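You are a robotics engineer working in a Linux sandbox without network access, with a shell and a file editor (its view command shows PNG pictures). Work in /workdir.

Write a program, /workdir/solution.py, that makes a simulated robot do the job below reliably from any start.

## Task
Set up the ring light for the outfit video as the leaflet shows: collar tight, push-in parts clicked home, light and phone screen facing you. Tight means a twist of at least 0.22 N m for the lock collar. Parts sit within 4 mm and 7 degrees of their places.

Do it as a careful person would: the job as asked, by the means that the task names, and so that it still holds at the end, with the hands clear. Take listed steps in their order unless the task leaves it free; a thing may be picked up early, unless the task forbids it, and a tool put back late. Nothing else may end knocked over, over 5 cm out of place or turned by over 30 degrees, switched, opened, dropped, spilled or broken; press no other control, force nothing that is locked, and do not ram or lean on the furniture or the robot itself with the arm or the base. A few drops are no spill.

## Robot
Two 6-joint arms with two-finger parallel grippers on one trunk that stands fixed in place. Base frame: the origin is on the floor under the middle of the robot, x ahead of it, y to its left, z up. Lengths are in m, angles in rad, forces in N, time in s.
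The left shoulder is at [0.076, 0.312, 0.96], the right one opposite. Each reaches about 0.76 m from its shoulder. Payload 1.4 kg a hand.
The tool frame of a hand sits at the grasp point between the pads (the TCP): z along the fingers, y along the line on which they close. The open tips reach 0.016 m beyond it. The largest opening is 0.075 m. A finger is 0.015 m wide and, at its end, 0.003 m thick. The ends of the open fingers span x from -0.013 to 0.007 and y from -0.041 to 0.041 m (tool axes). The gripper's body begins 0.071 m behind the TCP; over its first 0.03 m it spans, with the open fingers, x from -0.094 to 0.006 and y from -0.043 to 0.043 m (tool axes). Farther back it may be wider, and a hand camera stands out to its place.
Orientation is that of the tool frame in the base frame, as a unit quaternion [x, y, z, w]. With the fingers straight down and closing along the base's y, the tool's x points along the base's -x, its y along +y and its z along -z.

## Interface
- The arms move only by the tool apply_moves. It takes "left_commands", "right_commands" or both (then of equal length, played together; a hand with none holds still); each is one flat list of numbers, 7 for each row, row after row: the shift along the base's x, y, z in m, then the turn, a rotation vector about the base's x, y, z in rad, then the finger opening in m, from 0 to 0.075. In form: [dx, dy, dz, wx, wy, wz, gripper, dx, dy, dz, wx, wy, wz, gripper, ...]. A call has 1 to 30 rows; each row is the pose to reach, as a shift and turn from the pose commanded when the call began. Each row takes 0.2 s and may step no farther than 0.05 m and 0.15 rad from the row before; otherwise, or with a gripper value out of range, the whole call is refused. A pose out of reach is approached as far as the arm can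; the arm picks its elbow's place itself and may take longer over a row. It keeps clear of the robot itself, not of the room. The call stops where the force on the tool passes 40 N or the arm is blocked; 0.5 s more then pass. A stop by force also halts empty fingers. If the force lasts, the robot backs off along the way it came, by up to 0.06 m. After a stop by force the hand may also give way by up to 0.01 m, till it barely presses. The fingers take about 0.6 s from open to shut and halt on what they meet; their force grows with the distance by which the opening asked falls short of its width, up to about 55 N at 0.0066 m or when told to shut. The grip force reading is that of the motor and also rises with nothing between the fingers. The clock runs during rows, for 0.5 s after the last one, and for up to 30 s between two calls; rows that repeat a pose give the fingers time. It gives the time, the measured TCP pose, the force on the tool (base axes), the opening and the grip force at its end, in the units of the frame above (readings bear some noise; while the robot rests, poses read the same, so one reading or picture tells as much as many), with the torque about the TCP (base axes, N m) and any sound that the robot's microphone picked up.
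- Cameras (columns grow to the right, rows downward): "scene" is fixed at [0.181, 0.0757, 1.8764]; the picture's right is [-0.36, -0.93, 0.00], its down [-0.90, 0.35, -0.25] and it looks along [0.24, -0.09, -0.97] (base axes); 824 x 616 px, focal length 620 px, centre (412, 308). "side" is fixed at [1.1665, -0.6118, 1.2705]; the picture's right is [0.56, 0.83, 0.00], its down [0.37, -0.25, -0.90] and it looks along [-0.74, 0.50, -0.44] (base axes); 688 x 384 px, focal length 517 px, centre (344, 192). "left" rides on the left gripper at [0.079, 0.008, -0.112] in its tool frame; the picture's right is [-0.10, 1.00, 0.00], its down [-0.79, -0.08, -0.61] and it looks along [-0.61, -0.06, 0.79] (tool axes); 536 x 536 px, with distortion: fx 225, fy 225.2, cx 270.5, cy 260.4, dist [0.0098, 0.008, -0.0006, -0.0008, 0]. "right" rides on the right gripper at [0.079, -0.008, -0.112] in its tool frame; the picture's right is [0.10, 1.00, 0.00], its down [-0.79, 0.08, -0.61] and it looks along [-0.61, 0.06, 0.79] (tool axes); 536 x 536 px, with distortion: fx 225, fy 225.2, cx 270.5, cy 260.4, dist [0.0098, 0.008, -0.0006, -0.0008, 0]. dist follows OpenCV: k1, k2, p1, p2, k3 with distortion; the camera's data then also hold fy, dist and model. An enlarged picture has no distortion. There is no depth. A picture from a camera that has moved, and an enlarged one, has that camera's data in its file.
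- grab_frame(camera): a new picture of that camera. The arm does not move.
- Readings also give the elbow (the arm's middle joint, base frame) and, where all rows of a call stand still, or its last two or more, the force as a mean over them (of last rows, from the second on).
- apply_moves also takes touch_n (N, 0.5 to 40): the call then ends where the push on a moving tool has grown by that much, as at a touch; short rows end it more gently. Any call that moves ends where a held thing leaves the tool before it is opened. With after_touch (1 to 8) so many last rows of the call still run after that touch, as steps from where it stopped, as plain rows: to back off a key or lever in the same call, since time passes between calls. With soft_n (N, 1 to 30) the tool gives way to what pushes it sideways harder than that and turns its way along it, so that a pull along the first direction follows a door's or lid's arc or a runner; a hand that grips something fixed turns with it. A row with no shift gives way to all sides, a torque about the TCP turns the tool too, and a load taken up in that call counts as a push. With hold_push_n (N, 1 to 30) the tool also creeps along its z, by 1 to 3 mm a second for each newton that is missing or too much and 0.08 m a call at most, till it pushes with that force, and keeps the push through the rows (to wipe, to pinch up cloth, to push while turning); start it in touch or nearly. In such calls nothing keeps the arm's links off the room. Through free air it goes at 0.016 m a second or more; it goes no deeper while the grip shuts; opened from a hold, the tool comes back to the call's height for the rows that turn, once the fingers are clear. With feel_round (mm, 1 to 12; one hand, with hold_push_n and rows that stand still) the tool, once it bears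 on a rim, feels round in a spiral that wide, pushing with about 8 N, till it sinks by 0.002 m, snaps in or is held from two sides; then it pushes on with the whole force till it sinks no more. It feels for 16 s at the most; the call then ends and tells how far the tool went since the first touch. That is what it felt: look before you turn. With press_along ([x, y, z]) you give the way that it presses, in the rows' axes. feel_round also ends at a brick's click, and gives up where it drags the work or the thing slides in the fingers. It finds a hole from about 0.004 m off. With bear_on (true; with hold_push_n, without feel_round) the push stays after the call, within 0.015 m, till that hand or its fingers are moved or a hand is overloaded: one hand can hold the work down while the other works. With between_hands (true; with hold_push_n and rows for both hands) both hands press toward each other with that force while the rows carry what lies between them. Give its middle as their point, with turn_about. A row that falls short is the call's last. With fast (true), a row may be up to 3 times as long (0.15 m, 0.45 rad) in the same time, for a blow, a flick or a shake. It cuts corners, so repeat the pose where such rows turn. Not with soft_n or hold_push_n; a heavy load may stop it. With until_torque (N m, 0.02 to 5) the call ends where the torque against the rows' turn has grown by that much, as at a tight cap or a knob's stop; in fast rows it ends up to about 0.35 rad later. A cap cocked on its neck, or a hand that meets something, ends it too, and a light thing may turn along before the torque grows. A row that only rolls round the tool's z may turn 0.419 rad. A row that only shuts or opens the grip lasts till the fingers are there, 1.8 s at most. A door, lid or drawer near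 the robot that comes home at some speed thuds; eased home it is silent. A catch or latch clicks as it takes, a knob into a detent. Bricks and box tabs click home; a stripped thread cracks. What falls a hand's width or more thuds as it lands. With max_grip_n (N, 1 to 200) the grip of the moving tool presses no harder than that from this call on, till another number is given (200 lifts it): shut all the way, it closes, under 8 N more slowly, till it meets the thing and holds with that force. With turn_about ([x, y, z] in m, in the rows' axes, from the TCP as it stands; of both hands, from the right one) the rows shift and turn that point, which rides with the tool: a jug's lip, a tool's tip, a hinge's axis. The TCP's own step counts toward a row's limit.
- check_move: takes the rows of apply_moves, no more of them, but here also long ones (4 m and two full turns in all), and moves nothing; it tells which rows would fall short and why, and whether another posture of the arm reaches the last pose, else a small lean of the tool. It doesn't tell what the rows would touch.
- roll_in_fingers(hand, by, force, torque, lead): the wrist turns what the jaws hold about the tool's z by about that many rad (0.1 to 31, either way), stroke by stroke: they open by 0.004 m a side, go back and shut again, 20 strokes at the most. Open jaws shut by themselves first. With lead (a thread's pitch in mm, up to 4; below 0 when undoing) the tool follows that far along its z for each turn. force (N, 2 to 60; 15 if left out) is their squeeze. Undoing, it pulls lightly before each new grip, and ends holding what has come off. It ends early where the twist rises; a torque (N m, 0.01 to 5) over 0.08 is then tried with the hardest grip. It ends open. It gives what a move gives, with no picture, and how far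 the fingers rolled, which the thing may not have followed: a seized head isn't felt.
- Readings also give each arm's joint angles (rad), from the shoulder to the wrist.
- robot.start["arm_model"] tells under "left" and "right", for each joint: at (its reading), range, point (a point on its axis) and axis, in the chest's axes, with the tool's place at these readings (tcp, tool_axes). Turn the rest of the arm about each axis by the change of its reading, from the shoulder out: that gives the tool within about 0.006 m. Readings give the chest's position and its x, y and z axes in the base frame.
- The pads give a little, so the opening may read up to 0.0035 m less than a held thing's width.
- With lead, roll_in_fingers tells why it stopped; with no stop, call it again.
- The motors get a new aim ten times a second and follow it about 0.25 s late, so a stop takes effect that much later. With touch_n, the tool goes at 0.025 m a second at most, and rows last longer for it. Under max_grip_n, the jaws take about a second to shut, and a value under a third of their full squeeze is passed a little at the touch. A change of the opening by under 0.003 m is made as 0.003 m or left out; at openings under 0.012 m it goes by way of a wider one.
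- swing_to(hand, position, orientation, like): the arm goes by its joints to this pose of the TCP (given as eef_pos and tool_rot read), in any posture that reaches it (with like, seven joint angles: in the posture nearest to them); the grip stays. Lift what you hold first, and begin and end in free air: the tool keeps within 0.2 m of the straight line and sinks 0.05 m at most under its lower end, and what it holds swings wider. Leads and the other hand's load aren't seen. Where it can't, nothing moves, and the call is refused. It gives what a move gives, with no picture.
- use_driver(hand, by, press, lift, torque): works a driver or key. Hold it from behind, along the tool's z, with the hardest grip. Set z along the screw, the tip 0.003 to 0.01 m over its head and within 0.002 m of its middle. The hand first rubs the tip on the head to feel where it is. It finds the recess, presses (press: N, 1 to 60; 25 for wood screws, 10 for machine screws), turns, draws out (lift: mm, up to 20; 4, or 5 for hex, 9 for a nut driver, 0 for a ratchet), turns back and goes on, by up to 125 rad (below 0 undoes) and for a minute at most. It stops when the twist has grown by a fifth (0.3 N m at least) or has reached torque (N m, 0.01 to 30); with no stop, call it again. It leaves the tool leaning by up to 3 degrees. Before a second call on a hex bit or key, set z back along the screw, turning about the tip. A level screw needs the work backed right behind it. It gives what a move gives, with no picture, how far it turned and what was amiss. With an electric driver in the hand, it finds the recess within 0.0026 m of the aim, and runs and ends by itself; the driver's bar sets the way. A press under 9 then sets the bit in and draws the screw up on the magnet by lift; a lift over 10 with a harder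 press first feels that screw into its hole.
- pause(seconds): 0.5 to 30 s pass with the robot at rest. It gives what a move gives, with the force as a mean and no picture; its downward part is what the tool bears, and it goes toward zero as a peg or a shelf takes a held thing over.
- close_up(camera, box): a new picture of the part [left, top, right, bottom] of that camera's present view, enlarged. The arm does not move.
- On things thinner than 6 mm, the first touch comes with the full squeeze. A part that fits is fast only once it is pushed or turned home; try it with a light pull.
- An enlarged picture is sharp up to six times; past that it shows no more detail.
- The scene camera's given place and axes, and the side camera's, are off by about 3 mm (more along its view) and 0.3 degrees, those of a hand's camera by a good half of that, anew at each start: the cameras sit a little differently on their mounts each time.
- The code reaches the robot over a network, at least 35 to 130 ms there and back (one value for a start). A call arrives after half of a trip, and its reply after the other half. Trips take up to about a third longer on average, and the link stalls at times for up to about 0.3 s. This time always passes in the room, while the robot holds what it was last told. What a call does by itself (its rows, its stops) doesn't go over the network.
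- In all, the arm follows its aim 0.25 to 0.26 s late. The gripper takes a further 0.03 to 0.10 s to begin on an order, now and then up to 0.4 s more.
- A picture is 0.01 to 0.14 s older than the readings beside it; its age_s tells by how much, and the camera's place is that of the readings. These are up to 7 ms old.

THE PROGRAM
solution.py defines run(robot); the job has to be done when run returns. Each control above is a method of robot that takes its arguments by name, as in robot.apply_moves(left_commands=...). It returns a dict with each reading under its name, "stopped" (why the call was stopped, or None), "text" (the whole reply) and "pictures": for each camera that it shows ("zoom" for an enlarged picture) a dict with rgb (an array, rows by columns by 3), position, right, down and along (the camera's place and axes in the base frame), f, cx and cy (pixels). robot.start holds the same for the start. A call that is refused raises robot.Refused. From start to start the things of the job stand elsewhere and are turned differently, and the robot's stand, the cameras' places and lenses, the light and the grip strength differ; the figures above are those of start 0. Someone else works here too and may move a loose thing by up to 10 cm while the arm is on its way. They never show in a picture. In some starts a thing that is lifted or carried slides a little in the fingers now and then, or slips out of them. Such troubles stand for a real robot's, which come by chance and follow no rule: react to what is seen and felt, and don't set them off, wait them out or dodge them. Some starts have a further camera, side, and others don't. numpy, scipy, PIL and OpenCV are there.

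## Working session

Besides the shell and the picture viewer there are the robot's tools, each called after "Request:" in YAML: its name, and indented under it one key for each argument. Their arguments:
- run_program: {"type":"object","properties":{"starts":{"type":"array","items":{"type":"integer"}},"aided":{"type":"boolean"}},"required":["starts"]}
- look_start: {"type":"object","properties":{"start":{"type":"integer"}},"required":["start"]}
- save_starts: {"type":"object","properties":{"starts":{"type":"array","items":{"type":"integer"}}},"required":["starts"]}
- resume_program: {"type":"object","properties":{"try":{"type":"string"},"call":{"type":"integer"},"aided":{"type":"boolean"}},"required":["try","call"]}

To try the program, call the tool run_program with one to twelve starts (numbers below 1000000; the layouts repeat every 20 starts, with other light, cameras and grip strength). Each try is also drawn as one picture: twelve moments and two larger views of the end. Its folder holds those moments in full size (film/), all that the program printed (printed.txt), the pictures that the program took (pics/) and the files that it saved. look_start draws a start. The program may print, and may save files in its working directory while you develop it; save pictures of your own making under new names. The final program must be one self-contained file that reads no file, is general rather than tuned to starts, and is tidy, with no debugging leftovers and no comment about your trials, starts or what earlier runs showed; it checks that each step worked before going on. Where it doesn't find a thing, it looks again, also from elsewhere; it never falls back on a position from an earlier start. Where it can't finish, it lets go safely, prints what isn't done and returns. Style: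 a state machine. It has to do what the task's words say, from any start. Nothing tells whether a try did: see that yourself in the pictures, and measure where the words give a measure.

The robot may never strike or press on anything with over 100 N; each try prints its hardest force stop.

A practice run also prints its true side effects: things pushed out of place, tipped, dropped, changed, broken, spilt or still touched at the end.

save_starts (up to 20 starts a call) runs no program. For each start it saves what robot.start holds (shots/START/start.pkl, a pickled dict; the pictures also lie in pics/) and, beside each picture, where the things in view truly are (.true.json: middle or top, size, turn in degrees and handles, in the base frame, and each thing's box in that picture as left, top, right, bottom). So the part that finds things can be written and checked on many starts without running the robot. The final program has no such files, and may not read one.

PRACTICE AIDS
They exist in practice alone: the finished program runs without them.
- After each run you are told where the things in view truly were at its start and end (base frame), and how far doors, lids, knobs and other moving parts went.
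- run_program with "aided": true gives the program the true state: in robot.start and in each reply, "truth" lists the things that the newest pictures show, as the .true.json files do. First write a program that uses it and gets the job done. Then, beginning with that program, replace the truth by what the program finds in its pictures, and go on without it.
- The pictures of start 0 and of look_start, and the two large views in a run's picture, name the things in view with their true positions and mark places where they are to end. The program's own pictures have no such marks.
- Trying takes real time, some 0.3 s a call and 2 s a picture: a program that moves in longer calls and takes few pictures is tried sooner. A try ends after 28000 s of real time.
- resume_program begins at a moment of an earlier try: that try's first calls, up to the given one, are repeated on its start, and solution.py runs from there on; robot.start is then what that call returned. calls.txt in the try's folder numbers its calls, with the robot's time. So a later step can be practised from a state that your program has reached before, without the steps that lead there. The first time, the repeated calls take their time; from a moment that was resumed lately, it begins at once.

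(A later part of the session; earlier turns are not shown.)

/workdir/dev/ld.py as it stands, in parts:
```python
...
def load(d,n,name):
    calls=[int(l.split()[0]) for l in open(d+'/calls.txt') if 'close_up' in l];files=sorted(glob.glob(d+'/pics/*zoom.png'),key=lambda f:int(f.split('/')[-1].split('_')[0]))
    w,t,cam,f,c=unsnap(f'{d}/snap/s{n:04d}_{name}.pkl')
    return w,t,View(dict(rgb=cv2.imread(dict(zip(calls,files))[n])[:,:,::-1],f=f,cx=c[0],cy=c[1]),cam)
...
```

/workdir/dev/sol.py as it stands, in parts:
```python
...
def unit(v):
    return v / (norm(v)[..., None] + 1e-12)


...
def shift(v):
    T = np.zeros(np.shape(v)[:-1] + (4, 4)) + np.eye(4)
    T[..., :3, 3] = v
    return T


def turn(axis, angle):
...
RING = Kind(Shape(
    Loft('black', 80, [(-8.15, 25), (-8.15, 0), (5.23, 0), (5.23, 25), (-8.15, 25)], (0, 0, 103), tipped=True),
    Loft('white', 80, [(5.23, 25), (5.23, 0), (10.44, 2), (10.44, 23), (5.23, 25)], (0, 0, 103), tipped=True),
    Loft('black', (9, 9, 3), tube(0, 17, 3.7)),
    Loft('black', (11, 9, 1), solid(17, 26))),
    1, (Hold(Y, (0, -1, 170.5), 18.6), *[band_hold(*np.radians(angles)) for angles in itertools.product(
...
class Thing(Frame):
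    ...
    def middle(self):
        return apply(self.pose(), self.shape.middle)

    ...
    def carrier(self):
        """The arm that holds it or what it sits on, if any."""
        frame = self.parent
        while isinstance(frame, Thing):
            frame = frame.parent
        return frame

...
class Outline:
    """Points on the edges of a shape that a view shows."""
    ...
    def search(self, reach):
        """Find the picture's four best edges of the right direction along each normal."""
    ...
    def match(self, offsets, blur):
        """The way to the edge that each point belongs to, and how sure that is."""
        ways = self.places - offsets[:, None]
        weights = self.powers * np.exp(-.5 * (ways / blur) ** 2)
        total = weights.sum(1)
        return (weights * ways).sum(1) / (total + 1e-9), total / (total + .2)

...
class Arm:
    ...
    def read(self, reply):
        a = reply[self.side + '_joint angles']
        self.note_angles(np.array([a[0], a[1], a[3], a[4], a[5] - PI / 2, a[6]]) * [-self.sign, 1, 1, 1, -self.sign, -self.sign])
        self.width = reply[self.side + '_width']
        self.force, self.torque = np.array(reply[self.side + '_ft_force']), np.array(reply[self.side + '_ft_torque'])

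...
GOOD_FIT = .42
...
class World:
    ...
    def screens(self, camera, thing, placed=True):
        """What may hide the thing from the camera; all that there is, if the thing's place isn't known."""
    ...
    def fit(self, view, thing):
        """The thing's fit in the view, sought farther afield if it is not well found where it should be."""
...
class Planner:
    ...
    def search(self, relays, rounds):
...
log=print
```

```bash
cd /workdir; sed -n 1,140p src/e_scene.py; grep -n "RING" src/*.py | cut -c1-220
```

```text
# ---------------------------------------------------------------------------------------------------------------------
# The work place: looking at it, and keeping clear of it

SHARPEST_ZOOM = 6
FINEST_SCALE = 4.
GOOD_FIT = .42
SURE_FIT = .68
STARTLING = 30.
EDGE_ON = .2
OUT_OF_REACH = 'out of reach'


class World:
    def __init__(self, robot):
        self.robot, self.state = robot, Filter()
        self.left, self.right = self.arms = Arm(self, 'left'), Arm(self, 'right')
        picture = robot.start['pictures']['scene']
        self.scene = Frame(self.state, None, camera_pose(picture), [.003, .003, .005] + [.005] * 3)
        self.scene.name, self.scene.picture = 'scene', picture
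        self.things = []
        self.board, self.leaflet = self.add('board', BOARD), self.add('leaflet', LEAFLET)
        self.board.local = shift((TABLE_HEIGHT + BOARD_HEIGHT) * UP)
        self.fixtures = [STAND.cloud + robot.start['chest position']]
        self.random = np.random.default_rng(0)
        self.clicked, self.snags = False, []

    def add(self, name, kind):
        self.things.append(Thing(self.state, name, kind))
        return self.things[-1]

    def other(self, arm):
        return self.right if arm is self.left else self.left

    def move(self, **order):
        return self.note(self.robot.apply_moves(**order))

    def note(self, reply):
        for arm in self.arms:
            arm.read(reply)
        self.clicked |= 'snap' in str(reply.get('heard'))
        return reply['stopped'] or (OUT_OF_REACH if OUT_OF_REACH in reply['text'] else None)

    def picture(self, camera, points, margin=.01):
        """An enlarged picture that takes in these points, or None if they lie outside the camera's view."""
        whole = camera.picture
        size = np.array(whole['rgb'].shape[1::-1])
        local = apply(inv(camera.pose()), points)
        depth = local[:, 2].clip(.03)
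        pixels = local[:, :2] / depth[:, None] * whole['f'] + [whole['cx'], whole['cy']]
        rim = margin * whole['f'] / depth.mean()
        low, high = (pixels.min(0) - rim).clip(0, size), (pixels.max(0) + rim).clip(0, size)
        if (high - low).min() < 2 * rim:
            return None
        zoom = max(1, min(SHARPEST_ZOOM, FINEST_SCALE / MM * depth.mean() / whole['f'], *(size / (high - low))))
        corner = ((low + high - size / zoom) / 2).clip(0, size - size / zoom)
        return self.enlarge(camera, np.r_[corner, corner + size / zoom].round().astype(int).tolist())

    def enlarge(self, camera, area):
        picture = self.robot.close_up(camera=camera.name, box=area)['pictures']['zoom']
        if camera.parent:
            camera.parent.read_camera(picture)
        return View(picture, camera)

    def screens(self, camera, thing, placed=True):
        """What may hide the thing from the camera; all that there is, if the thing's place isn't known."""
        eye = camera.pose()[:3, 3]
        way = thing.middle() - eye
        found = [(hand_hulls(arm.width, False), arm.pose()) for arm in self.arms if arm.camera is camera]
        found += [piece for arm in self.arms if arm.camera is not camera for piece in arm.body(arm.links(), arm.width)]
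        for other in self.things:
            if other.known and other is not thing:
                toward = other.middle() - eye
                spans = np.arcsin(np.minimum([other.shape.radius / norm(toward), thing.shape.radius / norm(way)], 1))
                if (unit(toward) @ unit(way) > np.cos(spans.sum()) or spans.max() > 1.5) if placed else not other.rides_on(thing):
                    found.append((other.shape, other.pose()))
        return found

    def fit(self, view, thing):
        """The thing's fit in the view, sought farther afield if it is not well found where it should be."""
        view.T = view.camera.pose()
        cov, screens = self.state.spread(thing, view.camera, thing.middle()), self.screens(view.camera, thing)
        angle = min(1., .03 / thing.shape.radius)
        near = fit_shape(view, thing.shape, thing.pose(), 2 * cov + spread_matrix(.7, angle), screens)
        if not near or near.merit > SURE_FIT:
            return near
        far = fit_shape(view, thing.shape, thing.pose(), 3 * cov + spread_matrix(4, 5 * angle), screens)
        return far if far and far.merit > near.merit + .08 else near

    def sight(self, view, thing):
        """Fit the thing in the view and learn from it. Returns the fit, or None if it is not there."""
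        fit = self.fit(view, thing)
        if not fit or fit.merit < GOOD_FIT:
            return None
        way = fit.about - view.T[:3, 3]
        blur = np.r_[way * (.1 + .3 / fit.outline.scale) * MM / (2 * thing.shape.radius), ORIGIN]
        discount = np.linalg.inv(np.eye(6) + fit.weight @ np.outer(blur, blur))
        edge_on = thing.kind.thin and abs(unit(way) @ thing.pose()[:3, 1]) < EDGE_ON
        if edge_on:
            discount *= .01
        fit.weight, fit.pull = discount @ fit.weight, discount @ fit.pull
        move = untwist(fit.T @ inv(thing.pose()), fit.about)
        cov = self.state.spread(thing, view.camera, fit.about)
        if move @ np.linalg.solve(np.eye(6) + fit.weight @ cov, fit.weight @ move) > STARTLING:
            if edge_on and thing.carrier():
                return None
            thing.allow(move, fit.about)
        self.state.learn(thing, view.camera, fit.T, fit.about, fit.weight, fit.pull)
        return fit

    def corners(self, thing):
        return apply(thing.pose(), thing.shape.hulls.corners)

    def doubt(self, thing, other, at=None):
        """The largest standard deviation of a point's place against another frame."""
        cov = self.state.spread(thing, other, thing.middle() if at is None else at)
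        return np.sqrt(np.linalg.eigvalsh(cov[:3, :3])[-1])

    def look(self, camera, *things, focus=None):
        """One picture of the things (or of the focus points); returns those that were seen."""
        points = np.concatenate([self.corners(thing) for thing in things]) if focus is None else focus
        view = self.picture(camera, points, .006 + 2 * max(self.doubt(thing, camera) for thing in things))
        return [thing for thing in things if view and self.sight(view, thing)]

    def misses(self, thing, mm):
        """Whether the scene camera has a clear view of the thing's place and doesn't find it within about so far."""
        thing.loosen([mm, mm, 0], [0, 0, 0] if thing.parent else [0, 0, np.degrees(thing.shape.sway(mm)).min()])
        view = self.picture(self.scene, self.corners(thing), .015)
        outline = view and Outline(view, thing.shape, thing.pose(), self.screens(self.scene, thing))
        return bool(view) and outline.count > max(2 * FEW_POINTS, .6 * outline.unscreened) and not self.sight(view, thing)

    def floor(self, points, margin=.003):
        """Height of the board or table under the points."""
        T = self.board.pose()
        local = apply(inv(T), points)
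        on_board = (abs(local[..., :2]) < BOARD.shape.high[:2] + margin).all(-1)
        return points[..., 2] - local[..., 2] - BOARD_HEIGHT * ~on_board

    def obstacles(self, arm=None, without=()):
        """Points on all that the arm has to keep clear of."""
        clouds = [apply(thing.pose(), thing.shape.cloud) for thing in self.things
src/b_shapes.py:342:RING = Kind(Shape(
src/b_shapes.py:367:HOLDERS = {RING: (-300, 100, 0), PHONE: (-345, -20, 0), CRADLE: (-215, -20, 0)}
src/k_job.py:10:PARTS = {'base': BASE, 'ring light': RING, 'phone': PHONE, 'cradle': CRADLE, 'crossbar': CROSSBAR, 'battery': BATTERY,
```

```bash
cd /workdir; sed -n 175,370p src/b_shapes.py
```

```text
def box(x, y, z):
    return np.array(list(itertools.product(x, y, z))) * MM


def rod(axis, ends, centre, radius):
    """Corners of an eight-sided rod along a coordinate axis."""
    angles = (np.arange(8) + .5) * PI / 4
    ring = np.array(centre) + radius * 1.05 * np.c_[np.cos(angles), np.sin(angles)]
    return np.concatenate([np.insert(ring, axis, end, 1) for end in ends]) * MM


# ---------------------------------------------------------------------------------------------------------------------
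# The robot's own body

BLADE = np.array([(x, y, z) for z, back, thick in ((16.5, -8, 3.2), (-40, -62, 15)) for x in (6, back) for y in (0, thick)])
FINGER = (BLADE * MM, box((-66, 6), (0, 22), (-67, -40)), box((-101, -66), (0, 22), (-67, -47)))
PALM = (box((-96, 7), (-46, 46), (-91, -67)), rod(2, (-195, -91), (-44, 0), 30), box((-95, -70), (-14, 14), (-115, -91)))
CAMERA_STALK = box((-15, 72), (-12, 12), (-125, -113))
CAMERA_CASE = np.array([(x, y, z) for x, z in ((68, -120), (86, -102), (104, -120), (86, -138)) for y in (-21, 21)]) * MM
LIMBS = {1: Hulls(box((-36, 36), (-38, 38), (30, 295))),
         2: Hulls(box((-92, -28), (-36, 36), (40, 275))),
         3: Hulls(rod(0, (-100, 0), (0, 74), 35), box((-85, 35), (-36, 36), (-30, 45)))}
STAND = Hulls(box((130, 178), (-440, 440), (-176, -96)))
_hands = {}


def hand_hulls(opening, camera=True):
    """The gripper in the tool frame."""
    key = round(opening / MM), camera
    if key not in _hands:
        fingers = [(piece + [0, key[0] * MM / 2, 0]) * [1, side, 1] for piece in FINGER for side in (-1, 1)]
        _hands[key] = Hulls(*fingers, *PALM, *([CAMERA_STALK, CAMERA_CASE] if camera else []))
    return _hands[key]


# ---------------------------------------------------------------------------------------------------------------------
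# The parts. Each has its origin under its middle and its front toward -y, as it stands in the finished stand.

OPEN = .075
X, Y, Z = (1, 0, 0), (0, 1, 0), (0, 0, 1)
FINGERTIP = np.array([-.001, 0, .015])


@dataclass
class Hold:
    """Grips on one spot of a part, at any pitch, that close along a direction (None: along any radius).

    Rough ones will do to move the part about, but not to seat it.
    """
    closing: tuple
    spot: tuple
    width: float
    cost: float = 0.
    pad: float = -1.
    rough: bool = False


@dataclass(eq=False)
class Kind:
    shape: Shape
    turns: int = 1
    holds: tuple = ()
    rests: tuple = ((0, 0, 1),)
    mass: float = .03
    squeeze: float = 200.
    squash: float = 0.
    loose: bool = True
    thin: bool = False
    buttons: tuple = ()

    @cached_property
    def symmetries(self):
        return turn(2, np.arange(self.turns) * 2 * PI / self.turns)

    @property
    def round(self):
        return self.turns > 4

    def lying(self, T):
        """Its way of resting that is nearest to T."""
        return max(self.rests, key=lambda up: T[2, :3] @ up)

    @cached_property
    def grips(self):
        """Tool poses in the part's frame that the part itself leaves free, with their widths, costs and roughness."""
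        found, buttons = [], np.reshape(self.buttons, (-1, 3)) * MM
        pitches = np.radians(np.arange(0, 360, 5 if self.loose and not self.round else 10))
        for hold in self.holds:
            width = hold.width * MM
            hand = hand_hulls(min(width + .014, OPEN))
            needed = min(.004, (OPEN - width) / 2 - .001)
            ways = [hold.closing, np.negative(hold.closing)] if hold.closing else turn(2, np.arange(24) * PI / 12)[:, :3, 0]
            for (n, way), pitch, (depth, cost) in itertools.product(enumerate(ways), pitches, GRIP_DEPTHS):
                T = shift(np.array(hold.spot) * MM) @ inv(upright(way)) @ turn(0, PI / 2)
                T = T @ turn(1, pitch + self.round * (n % 3) * PI / 54) @ shift([-hold.pad * MM, 0, -depth])
                if hand.gap(T, self.shape.cloud, .005) > needed and hand_hulls(width).gap(T, buttons, .02) > .012:
                    found.append((T, width, hold.cost + cost, hold.rough))
        return tuple(map(np.array, zip(*found)))


def band_hold(bearing, slant):
    """A grip on the ring's band, so far round from its top. It holds best across the rims or from corner to corner."""
    outward = np.array([np.sin(bearing), 0, np.cos(bearing)])
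    closing = outward * np.cos(slant) + [0, np.sin(slant), 0]
    cost = 1 + 2 * abs(bearing) + 6 * min(slant, abs(slant - BAND_DIAGONAL))
    return Hold(tuple(closing), 68 * outward + [0, -1, 103], 25 * np.cos(slant) + 18 * np.sin(slant), cost, -4.)


BAND_DIAGONAL = np.arctan2(18.6, 23)
GRIP_DEPTHS = ((.001, 0.), (.006, .15), (.0105, .6))
SIDES = ((1, 0, 0), (-1, 0, 0), (0, 1, 0), (0, -1, 0))
FLAT = ((0, 0, 1), (0, 0, -1))
POST = (0, 45, 0)
BAYS = ((-92, -36, 0), (-24, -36, 0))
PIN = (42, -36, 0)
DOCK = (98, -36, 0)
SOCKET = 135.6

BASE = Kind(Shape(
    Loft('white', (130, 75, 12), solid(0, 15, head=(2.5, 3))),
    *[Loft('black', (23.6, 28.6, 3), tube(15, 25, 2.9, 1.8), bay) for bay in BAYS],
    *[Loft('yellow', (2, 8, .2), solid(15, 15.3), np.add(bay, (x, 0, 0))) for bay in BAYS for x in (-8, 8)],
    Loft('grey', 2.8, solid(15, 27), PIN),
    Loft('black', (19.6, 10.6, 5), tube(15, 30.6, 2.9, 1.8), DOCK),
    Loft('copper', (13, 13, 2), [(15, None), (15, -4.3), (25, 0), (73.2, 0), (73.2, None)], POST),
    Loft('copper', (9.25, 9.25, .5), solid(73.2, 85, head=(1.8, 3)), POST),
    Loft('grey', 7.5, solid(85, 109), POST),
    Loft('grey', (4.6, 4.6, .5), solid(109, 129, head=(1.5, 3)), POST)),
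    holds=(Hold(X, (0, 45, 55), 29), Hold(Y, (0, 45, 55), 29)), mass=0.)
BATTERY = Kind(Shape(
    Loft('blue', (20, 25, 2), solid(0, 25.3, (1.5, 2), (1.5, 2.3))),
    Loft('white', (12, 17, .2), tube(25.3, 25.4, 1.27)),
    Loft('white', (7.3, 2.85, .2), solid(25.3, 25.4))),
    2, (Hold(X, (0, 0, 20), 40), Hold(Y, (0, 0, 20), 50), Hold(X, (0, 0, 12), 40, .5), Hold(Y, (0, 0, 12), 50, .5)),
    FLAT + SIDES)
REMOTE = Kind(Shape(
    Loft('yellow', (16, 7, 3.3), solid(0, 52, (1.7, 1.9), (2.1, 4.1))),
    Loft('black', 8, solid(7, 7.5), (0, 0, 34), tipped=True)),
    1, (Hold(X, (0, 0, 38), 32), Hold(X, (0, 0, 26), 32, .3), Hold(X, (0, 0, 12), 32, 1), Hold(Z, (0, 0, 26), 52, 1),
        Hold(Y, (0, 0, 6.5), 14, 2, rough=True)), FLAT + SIDES, buttons=((0, -7, 34),))
KNOB = Kind(Shape(
    Loft('copper', 13, [(12, None), (12, 10), (0, 10), (0, 0), (14.9, 0), (19, .94), (19, None)])),
    24, (Hold(None, (0, 0, 10), 26), Hold(None, (0, 0, 15), 26, .8), Hold(Z, (0, 0, 9.5), 19, 1)), FLAT + SIDES[:1])
COLLAR = Kind(Shape(
    Loft('copper', 19, [(0, 10.7), (0, 1), (1, 0), (15, 0), (16, 1), (16, 10.7), (0, 10.7)], crease=40)),
    24, (Hold(None, (0, 0, 9), 38), Hold(None, (0, 0, 13), 38, .8), Hold(Z, (0, 0, 8), 16, 1)), FLAT + SIDES[:1])
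MICROPHONE = Kind(Shape(
    Loft('grey', 4, solid(0, 14.2, (1.4, 2))),
    Loft('grey', 11, solid(14.2, 46, (2, 2))),
    Loft('grey', 10, solid(46, 78, head=(3.1, 4.9)))),
    24, (Hold(None, (0, 0, 36), 22), Hold(None, (0, 0, 60), 20, .3)), SIDES[:1])
WINDSHIELD = Kind(Shape(
    Loft('red', 18, [(32, None), (32, 7), (3, 7), (0, 5.1), (0, 2.1), (3, 0), (30.3, 0), (38.2, 2), (44, 9.4), (44, None)])),
    24, (Hold(None, (0, 0, 22), 36),), FLAT[:1] + SIDES[:1], .005, 30., .006)
CROSSBAR = Kind(Shape(
    Loft('black', (16, 16, 6), tube(0, 11.4, 6)),
    *[Loft('black', (67.5, 13.46, 1), solid(0, 11.4), (x, 0, 0)) for x in (-83.5, 83.5)],
    Loft('copper', (11.27, 11.27, 4.5), tube(11.4, 26, 4.7, 1.8), (-SOCKET, 0, 0)),
    Loft('grey', 10.27, tube(11.4, 26, 6, 1.8), (SOCKET, 0, 0))),
    1, (Hold(Y, (0, 0, 6), 32), Hold(Y, (0, 0, 9), 32, 1.5), *[Hold(Y, (x, 0, 8.5), 27, 3) for x in (-30, 30)],
        Hold(X, (-SOCKET, 0, 22), 22.5, 5, rough=True), Hold(X, (SOCKET, 0, 22), 20.5, 6, rough=True)), FLAT + SIDES[2:], .1)
CRADLE = Kind(Shape(
    Loft('white', (6, 6, .5), solid(0, 15.3, (1.2, 2))),
    Loft('white', (39.8, 8.6, 1), solid(15.3, 17.6)),
    Loft('white', (39.9, 8.7, 4), tube(17.6, 40.4, 3.6, 1.9)),
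    Loft('white', (13.84, 1.67, 1), solid(40.4, 78), (0, 7.47, 0))),
    1, (Hold(Y, (0, 0, 30), 17.4), Hold(X, (0, 7.47, 58), 27.7, 1)), SIDES[2:], loose=False)
RING = Kind(Shape(
    Loft('black', 80, [(-8.15, 25), (-8.15, 0), (5.23, 0), (5.23, 25), (-8.15, 25)], (0, 0, 103), tipped=True),
    Loft('white', 80, [(5.23, 25), (5.23, 0), (10.44, 2), (10.44, 23), (5.23, 25)], (0, 0, 103), tipped=True),
    Loft('black', (9, 9, 3), tube(0, 17, 3.7)),
    Loft('black', (11, 9, 1), solid(17, 26))),
    1, (Hold(Y, (0, -1, 170.5), 18.6), *[band_hold(*np.radians(angles)) for angles in itertools.product(
        (0, -25, 25, -55, 55, -90, 90), (0, 30, 42, 54))]), SIDES[2:], .1, loose=False)
PHONE = Kind(Shape(
    Loft('pink', (35, 4, 2.5), solid(0, 142, (1.5, 2), (1.5, 3))),
    Loft('black', (33.1, 67.1, .3), solid(4, 4.2), (0, 0, 71.1), tipped=True)),
    1, (Hold(Y, (0, 0, 122), 8), Hold(X, (0, 0, 115), 70, 7), Hold(X, (0, 0, 71), 70, 7)), SIDES[2:], .15, loose=False,
    thin=True)

TABLE_HEIGHT = .72
BOARD_HEIGHT = .009
RESTS = ((-360, -120, 0), (-180, -120, 0))
REST_SIZE = (6, 25, 6)
BOARD = Kind(Shape(
    Loft('wood', (440, 165, .5), tube(-9, 1, 5)),
    Loft('wood', (42, 11, 4), tube(0, 12, 4), (-345, -20, 0)),
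    Loft('wood', (11.5, 11.5, 4), tube(0, 12, 4), (-215, -20, 0)),
    Loft('wood', (4.6, 4.6, .5), solid(0, 14.5, head=(1.5, 3)), (-300, 100, 0)),
    *[Loft('wood', (*REST_SIZE[:2], .5), solid(0, REST_SIZE[2]), rest) for rest in RESTS],
    Loft('wood', 12, tube(0, 13, 6.5), (220, 76, 0)),
    Loft('wood', (21.5, 12, 4), tube(0, 12, 4), (370, -22, 0))), loose=False)
HOLDERS = {RING: (-300, 100, 0), PHONE: (-345, -20, 0), CRADLE: (-215, -20, 0)}
LEAFLET = Kind(Shape(
    Loft('white', (210, 148.5, .2), solid(-2, 0), (0, 74.2, 130), tipped=2 / 3),
    Loft('white', (210, 95, .2), solid(0, 3), (0, 95, 0))), loose=False)
```

```bash
cd /workdir/dev; cat > /tmp/e.py <<'EOF'
from ld import *
import sys
from multiprocessing import Pool
HUB=np.array([0,0,.103])
def foot_score(view,T,screens):
    o=Outline(view,RING.shape,T,screens,1200)
    foot=o.points[:,2]<.022
    if foot.sum()<12: return 0.,0
    o.search(8)
    blur=max(1.5,.6*o.scale)
    return o.match(np.zeros(o.count),blur)[1][foot].mean(),foot.sum()
def one(a):
    d,n=a
    try: w,t,v=load(d,n,'ring_light')
    except Exception as e: return None
    f=w.fit(v,t)
    if not f or f.merit<GOOD_FIT: return None
    sc=w.screens(v.camera,t)
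    S=np.arange(-45,46,1.5)
    t0=time.time()
    r=np.array([foot_score(v,f.T@shift(HUB)@turn(1,np.radians(s))@shift(-HUB),sc) for s in S])
    k=r[:,0].argmax();z=len(S)//2
    return f'{d[-12:]} {n} {v.camera.name:5s} held={bool(t.carrier())} q{f.quality:.2f} at0 {r[z,0]:.2f}/{r[z,1]:.0f} best {S[k]:.1f} {r[k,0]:.2f}/{r[k,1]:.0f} face {abs(unit(t.middle()-v.T[:3,3])@f.T[:3,1]):.2f} cpu {time.time()-t0:.1f}', r[z,0], S[k], r[k,0]
A=[]
for d in sorted(glob.glob('/workdir/runs/047_*')+glob.glob('/workdir/runs/046_*')):
    L=open(d+'/log.txt').read();m=re.search(r'#(\d+) STATE fetch ring',L)
    if not m: continue
    for fn in sorted(glob.glob(d+'/snap/s*ring_light*')):
        n=int(fn.split('/')[-1][1:5])
        if n>=int(m.group(1)): A.append((d,n))
print(len(A),os.cpu_count())
with Pool(min(8,os.cpu_count())) as p: R=[r for r in p.map(one,A) if r]
for r in R:
    if r[3]>0 and ('held=True' in r[0]) and (abs(r[2])>2 or r[1]>0): print(r[0])
EOF
head -5 /workdir/runs/048_start115/calls.txt | cut -c1-150; ls /workdir/runs/048_start115/pics | head -3; timeout 400 ./py /tmp/e.py | head -150
```

```text
1 4.0 s apply_moves
2 7.0 s apply_moves
3 7.2 s close_up
4 7.9 s close_up
5 8.2 s close_up
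652_zoom.json
652_zoom.png
653_zoom.json
351 2
/046_start80 691 left  held=True q0.66 at0 0.52/45 best -9.0 0.60/21 face 0.22 cpu 0.6
/046_start80 693 left  held=True q0.67 at0 0.59/43 best -7.5 0.65/24 face 0.25 cpu 0.6
/046_start80 698 left  held=True q0.68 at0 0.60/45 best -6.0 0.69/31 face 0.25 cpu 0.7
/046_start80 700 right held=True q0.63 at0 0.39/73 best 36.0 0.54/34 face 0.20 cpu 0.5
/046_start80 702 left  held=True q0.67 at0 0.59/45 best -7.5 0.67/26 face 0.25 cpu 0.7
/046_start80 703 right held=True q0.65 at0 0.32/76 best 36.0 0.62/34 face 0.18 cpu 0.5
/046_start80 712 left  held=True q0.68 at0 0.53/37 best -7.5 0.63/18 face 0.24 cpu 0.7
/046_start82 781 left  held=True q0.62 at0 0.68/15 best -6.0 0.71/13 face 0.13 cpu 0.5
/046_start82 783 left  held=True q0.60 at0 0.67/14 best -1.5 0.72/13 face 0.14 cpu 0.6
/046_start82 786 left  held=True q0.60 at0 0.67/15 best -9.0 0.70/12 face 0.14 cpu 0.6
/046_start82 788 left  held=True q0.60 at0 0.66/15 best -6.0 0.71/12 face 0.14 cpu 0.6
/046_start82 796 left  held=True q0.60 at0 0.66/13 best -9.0 0.70/12 face 0.14 cpu 0.6
/046_start83 704 left  held=True q0.61 at0 0.66/14 best -9.0 0.71/12 face 0.13 cpu 0.5
/046_start83 706 left  held=True q0.60 at0 0.64/14 best -6.0 0.69/12 face 0.13 cpu 0.6
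/046_start83 710 left  held=True q0.60 at0 0.66/14 best -1.5 0.70/12 face 0.13 cpu 0.6
/046_start83 712 left  held=True q0.59 at0 0.69/14 best -1.5 0.69/13 face 0.13 cpu 0.6
/046_start83 720 left  held=True q0.60 at0 0.63/14 best 15.0 0.69/20 face 0.13 cpu 0.6
/046_start86 643 right held=True q0.64 at0 0.43/12 best -12.0 0.61/19 face 0.11 cpu 0.5
/046_start86 645 right held=True q0.62 at0 0.41/14 best -12.0 0.59/20 face 0.12 cpu 0.6
/046_start86 648 right held=True q0.62 at0 0.43/13 best -12.0 0.56/20 face 0.12 cpu 0.6
/046_start86 650 left  held=True q0.69 at0 0.33/76 best 0.0 0.33/76 face 0.52 cpu 0.5
/046_start86 652 right held=True q0.62 at0 0.44/12 best -12.0 0.54/19 face 0.12 cpu 0.6
/046_start86 653 left  held=True q0.69 at0 0.31/81 best 0.0 0.31/81 face 0.51 cpu 0.6
/046_start86 660 right held=True q0.62 at0 0.39/13 best -15.0 0.56/22 face 0.12 cpu 0.6
/046_start87 758 left  held=True q0.62 at0 0.67/16 best -9.0 0.71/14 face 0.20 cpu 0.5
/046_start87 760 left  held=True q0.60 at0 0.66/15 best -18.0 0.71/12 face 0.20 cpu 0.7
/046_start87 764 left  held=True q0.60 at0 0.67/17 best -15.0 0.70/14 face 0.20 cpu 0.7
/046_start87 766 left  held=True q0.59 at0 0.67/17 best -6.0 0.73/14 face 0.20 cpu 0.7
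/046_start87 772 left  held=True q0.60 at0 0.65/15 best -4.5 0.71/14 face 0.20 cpu 0.7
/046_start88 626 left  held=True q0.67 at0 0.53/40 best -7.5 0.60/39 face 0.27 cpu 0.7
/046_start88 628 left  held=True q0.69 at0 0.56/35 best -9.0 0.62/34 face 0.27 cpu 0.6
/046_start88 633 left  held=True q0.68 at0 0.59/42 best -1.5 0.61/42 face 0.27 cpu 0.7
/046_start88 635 left  held=True q0.68 at0 0.58/42 best -4.5 0.63/41 face 0.27 cpu 0.7
/046_start88 642 left  held=True q0.70 at0 0.53/36 best 7.5 0.63/39 face 0.27 cpu 0.6
/046_start89 873 left  held=True q0.60 at0 0.69/14 best -9.0 0.75/12 face 0.13 cpu 0.5
/046_start89 875 left  held=True q0.61 at0 0.70/15 best -7.5 0.73/12 face 0.14 cpu 0.6
/046_start89 878 left  held=True q0.61 at0 0.70/15 best 1.5 0.71/15 face 0.14 cpu 0.6
/046_start89 880 right held=True q0.69 at0 0.53/75 best 0.0 0.53/75 face 0.23 cpu 0.6
/046_start89 882 left  held=True q0.59 at0 0.69/15 best -9.0 0.72/12 face 0.14 cpu 0.6
/046_start89 883 right held=True q0.68 at0 0.50/76 best 27.0 0.57/47 face 0.24 cpu 0.5
/046_start89 890 left  held=True q0.59 at0 0.68/15 best 6.0 0.70/16 face 0.14 cpu 0.7
/046_start90 595 left  held=True q0.63 at0 0.73/16 best 0.0 0.73/16 face 0.15 cpu 0.6
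/046_start90 597 left  held=True q0.60 at0 0.73/15 best 0.0 0.73/15 face 0.15 cpu 0.6
/046_start90 601 left  held=True q0.60 at0 0.70/17 best -1.5 0.74/15 face 0.15 cpu 0.6
/046_start90 603 right held=True q0.68 at0 0.52/74 best -1.5 0.53/76 face 0.23 cpu 0.5
/046_start90 605 left  held=True q0.60 at0 0.73/16 best -9.0 0.77/12 face 0.15 cpu 0.7
/046_start90 606 right held=True q0.67 at0 0.51/75 best 0.0 0.51/75 face 0.23 cpu 0.5
/046_start90 614 left  held=True q0.60 at0 0.68/15 best -10.5 0.76/12 face 0.15 cpu 0.7
/046_start91 739 left  held=True q0.62 at0 0.65/16 best -16.5 0.73/12 face 0.19 cpu 0.6
/046_start91 741 left  held=True q0.62 at0 0.66/15 best -4.5 0.72/14 face 0.20 cpu 0.7
/046_start91 743 left  held=True q0.60 at0 0.67/16 best -6.0 0.73/15 face 0.20 cpu 0.7
/046_start91 745 left  held=True q0.60 at0 0.68/16 best -4.5 0.73/15 face 0.20 cpu 0.7
/046_start91 751 left  held=True q0.62 at0 0.63/15 best -13.5 0.71/12 face 0.19 cpu 0.6
/046_start91 754 left  held=True q0.62 at0 0.66/15 best -1.5 0.72/14 face 0.19 cpu 0.6
/046_start91 756 left  held=True q0.61 at0 0.69/16 best -6.0 0.73/14 face 0.19 cpu 0.7
/046_start91 758 left  held=True q0.61 at0 0.69/17 best -1.5 0.75/15 face 0.19 cpu 0.7
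/046_start91 764 left  held=True q0.62 at0 0.70/14 best -10.5 0.70/12 face 0.19 cpu 0.6
/046_start91 767 left  held=True q0.62 at0 0.72/14 best -1.5 0.73/14 face 0.19 cpu 0.6
/046_start91 770 left  held=True q0.61 at0 0.73/15 best 0.0 0.73/15 face 0.19 cpu 0.7
/046_start91 772 left  held=True q0.60 at0 0.69/16 best -3.0 0.74/15 face 0.19 cpu 0.7
/046_start91 780 left  held=True q0.62 at0 0.67/14 best -1.5 0.71/14 face 0.19 cpu 0.6
/046_start91 784 left  held=True q0.62 at0 0.72/13 best -4.5 0.72/13 face 0.19 cpu 0.6
/046_start93 640 left  held=True q0.66 at0 0.54/41 best -7.5 0.58/28 face 0.25 cpu 0.6
/046_start93 642 left  held=True q0.69 at0 0.59/37 best -4.5 0.60/30 face 0.26 cpu 0.6
/046_start93 647 left  held=True q0.67 at0 0.62/41 best -3.0 0.63/39 face 0.26 cpu 0.7
/046_start93 649 left  held=True q0.67 at0 0.58/42 best -3.0 0.65/39 face 0.26 cpu 0.7
/046_start93 656 left  held=True q0.69 at0 0.51/33 best 7.5 0.62/38 face 0.26 cpu 0.7
/046_start96 624 left  held=True q0.67 at0 0.52/31 best 9.0 0.62/42 face 0.25 cpu 0.6
/046_start96 626 left  held=True q0.69 at0 0.59/29 best 33.0 0.60/51 face 0.25 cpu 0.6
/046_start96 629 left  held=True q0.68 at0 0.52/34 best 4.5 0.62/45 face 0.25 cpu 0.8
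/046_start96 631 left  held=True q0.67 at0 0.54/33 best 4.5 0.62/44 face 0.25 cpu 0.7
/046_start96 639 left  held=True q0.69 at0 0.53/26 best 4.5 0.61/36 face 0.25 cpu 0.6
/046_start97 776 left  held=True q0.62 at0 0.62/19 best -9.0 0.74/16 face 0.20 cpu 0.7
/046_start97 778 left  held=True q0.62 at0 0.62/21 best -12.0 0.75/16 face 0.20 cpu 0.7
/046_start97 782 left  held=True q0.61 at0 0.63/21 best -10.5 0.75/16 face 0.20 cpu 0.7
/046_start97 784 left  held=True q0.62 at0 0.63/21 best -10.5 0.75/16 face 0.20 cpu 0.7
/046_start97 792 left  held=True q0.61 at0 0.68/20 best -12.0 0.75/15 face 0.19 cpu 0.8
047_start100 649 left  held=True q0.69 at0 0.55/45 best -7.5 0.65/44 face 0.28 cpu 0.6
047_start100 651 left  held=True q0.70 at0 0.63/45 best -10.5 0.68/40 face 0.28 cpu 0.7
047_start100 653 left  held=True q0.71 at0 0.63/45 best -4.5 0.67/46 face 0.28 cpu 0.8
047_start100 655 right held=True q0.65 at0 0.22/74 best -4.5 0.49/74 face 0.24 cpu 0.5
047_start100 657 left  held=True q0.71 at0 0.61/45 best -6.0 0.68/44 face 0.28 cpu 0.8
047_start100 658 right held=True q0.65 at0 0.19/77 best 43.5 0.52/37 face 0.25 cpu 0.6
047_start100 666 left  held=True q0.67 at0 0.57/42 best -6.0 0.67/23 face 0.26 cpu 0.8
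047_start100 669 left  held=True q0.67 at0 0.60/42 best -6.0 0.67/23 face 0.24 cpu 0.7
047_start100 674 left  held=True q0.67 at0 0.59/40 best -7.5 0.71/22 face 0.24 cpu 0.7
047_start100 676 right held=True q0.68 at0 0.49/73 best 33.0 0.59/42 face 0.25 cpu 0.5
047_start100 678 left  held=True q0.68 at0 0.60/38 best -4.5 0.65/26 face 0.24 cpu 0.7
047_start100 679 right held=True q0.67 at0 0.49/75 best 27.0 0.59/50 face 0.25 cpu 0.6
047_start100 686 left  held=True q0.68 at0 0.54/35 best -7.5 0.70/20 face 0.24 cpu 0.7
047_start101 768 left  held=True q0.59 at0 0.00/0 best 21.0 0.24/21 face 0.07 cpu 0.5
047_start101 770 left  held=True q0.58 at0 0.00/0 best 25.5 0.50/31 face 0.08 cpu 0.6
047_start101 774 left  held=True q0.59 at0 0.00/0 best 36.0 0.22/50 face 0.08 cpu 0.6
047_start101 776 right held=True q0.70 at0 0.44/76 best 27.0 0.44/49 face 0.29 cpu 0.6
047_start101 778 left  held=True q0.59 at0 0.00/0 best 21.0 0.39/13 face 0.09 cpu 0.6
047_start101 779 right held=True q0.70 at0 0.42/78 best 43.5 0.55/40 face 0.29 cpu 0.6
047_start101 786 left  held=True q0.61 at0 0.00/0 best 22.5 0.35/16 face 0.10 cpu 0.6
047_start104 710 left  held=True q0.65 at0 0.58/17 best -7.5 0.65/15 face 0.20 cpu 0.6
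047_start104 712 left  held=True q0.64 at0 0.62/17 best -12.0 0.70/13 face 0.21 cpu 0.7
047_start104 715 left  held=True q0.63 at0 0.59/17 best -15.0 0.70/14 face 0.21 cpu 0.7
047_start104 717 right held=True q0.66 at0 0.24/74 best 25.5 0.60/51 face 0.26 cpu 0.6
047_start104 719 left  held=True q0.63 at0 0.60/18 best -19.5 0.69/14 face 0.21 cpu 0.8
047_start104 720 right held=True q0.66 at0 0.20/77 best 25.5 0.50/51 face 0.27 cpu 0.6
047_start104 729 left  held=True q0.64 at0 0.58/17 best -6.0 0.71/15 face 0.21 cpu 0.7
047_start105 674 left  held=True q0.68 at0 0.58/49 best 1.5 0.64/51 face 0.25 cpu 0.7
047_start105 676 left  held=True q0.68 at0 0.60/49 best -9.0 0.70/41 face 0.26 cpu 0.8
047_start105 678 left  held=True q0.68 at0 0.62/50 best -7.5 0.71/46 face 0.26 cpu 0.8
047_start105 681 right held=True q0.68 at0 0.51/75 best 43.5 0.54/36 face 0.24 cpu 0.6
047_start105 683 left  held=True q0.68 at0 0.62/49 best -4.5 0.70/47 face 0.26 cpu 0.7
047_start105 684 right held=True q0.68 at0 0.47/77 best 40.5 0.51/38 face 0.23 cpu 0.5
047_start105 693 left  held=True q0.68 at0 0.61/49 best -9.0 0.68/44 face 0.26 cpu 0.8
047_start105 718 right held=True q0.70 at0 0.55/41 best 6.0 0.64/38 face 0.30 cpu 0.7
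047_start105 720 right held=True q0.71 at0 0.54/34 best 4.5 0.61/32 face 0.30 cpu 0.6
047_start105 724 right held=True q0.70 at0 0.54/43 best 3.0 0.62/40 face 0.30 cpu 0.7
047_start105 726 left  held=True q0.64 at0 0.37/75 best 1.5 0.41/73 face 0.30 cpu 0.5
047_start105 728 right held=True q0.70 at0 0.54/42 best 6.0 0.61/38 face 0.30 cpu 0.8
047_start105 729 left  held=True q0.62 at0 0.40/78 best 1.5 0.44/78 face 0.30 cpu 0.6
047_start105 737 right held=True q0.73 at0 0.46/35 best 6.0 0.55/31 face 0.30 cpu 0.7
047_start108 699 left  held=True q0.68 at0 0.53/46 best -9.0 0.61/42 face 0.28 cpu 0.7
047_start108 701 left  held=True q0.69 at0 0.58/46 best -6.0 0.64/40 face 0.29 cpu 0.7
047_start108 705 left  held=True q0.69 at0 0.60/47 best -4.5 0.66/44 face 0.29 cpu 0.8
047_start108 707 right held=True q0.64 at0 0.26/72 best -4.5 0.55/71 face 0.24 cpu 0.5
047_start108 709 left  held=True q0.68 at0 0.59/48 best -9.0 0.65/43 face 0.29 cpu 0.7
047_start108 710 right held=True q0.63 at0 0.29/71 best -3.0 0.50/70 face 0.24 cpu 0.5
047_start109 724 left  held=True q0.61 at0 0.74/15 best 3.0 0.74/16 face 0.14 cpu 0.5
047_start109 726 left  held=True q0.63 at0 0.74/16 best 1.5 0.77/16 face 0.15 cpu 0.6
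047_start109 730 left  held=True q0.62 at0 0.74/15 best -10.5 0.78/12 face 0.15 cpu 0.7
047_start109 732 right held=True q0.67 at0 0.46/72 best -1.5 0.49/72 face 0.22 cpu 0.6
047_start109 734 left  held=True q0.62 at0 0.74/15 best -10.5 0.76/12 face 0.15 cpu 0.7
047_start109 735 right held=True q0.67 at0 0.55/72 best 34.5 0.55/41 face 0.21 cpu 0.5
047_start109 742 left  held=True q0.62 at0 0.74/15 best 10.5 0.75/19 face 0.15 cpu 0.7
047_start111 694 left  held=True q0.64 at0 0.53/18 best -10.5 0.67/15 face 0.20 cpu 0.6
047_start111 696 left  held=True q0.64 at0 0.56/17 best -13.5 0.68/13 face 0.22 cpu 0.6
047_start111 699 left  held=True q0.63 at0 0.55/19 best -21.0 0.69/13 face 0.22 cpu 0.7
047_start111 701 right held=True q0.67 at0 0.47/72 best -1.5 0.51/73 face 0.21 cpu 0.5
047_start111 703 left  held=True q0.62 at0 0.56/18 best -4.5 0.68/16 face 0.22 cpu 0.7
047_start111 704 right held=True q0.67 at0 0.45/77 best 40.5 0.52/36 face 0.22 cpu 0.6
047_start111 713 left  held=True q0.65 at0 0.54/16 best -10.5 0.66/13 face 0.22 cpu 0.6
047_start112 673 left  held=True q0.64 at0 0.53/21 best -7.5 0.69/18 face 0.20 cpu 0.7
047_start112 675 left  held=True q0.63 at0 0.59/20 best -16.5 0.73/15 face 0.21 cpu 0.7
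047_start112 677 left  held=True q0.62 at0 0.59/21 best -15.0 0.73/16 face 0.20 cpu 0.7
047_start112 679 right held=True q0.70 at0 0.29/83 best 4.5 0.30/80 face 0.71 cpu 0.6
047_start112 681 left  held=True q0.61 at0 0.60/20 best -13.5 0.75/15 face 0.20 cpu 0.7
047_start112 682 right held=True q0.72 at0 0.30/88 best 4.5 0.32/86 face 0.70 cpu 0.7
047_start112 689 left  held=True q0.63 at0 0.61/21 best -10.5 0.75/16 face 0.20 cpu 0.7
047_start114 676 left  held=True q0.63 at0 0.60/17 best -6.0 0.67/16 face 0.21 cpu 0.6
047_start114 678 left  held=True q0.64 at0 0.62/16 best -12.0 0.70/13 face 0.21 cpu 0.7
047_start114 681 left  held=True q0.63 at0 0.63/17 best -15.0 0.69/14 face 0.21 cpu 0.8
047_start114 683 right held=True q0.65 at0 0.50/74 best 45.0 0.60/13 face 0.16 cpu 0.5
```

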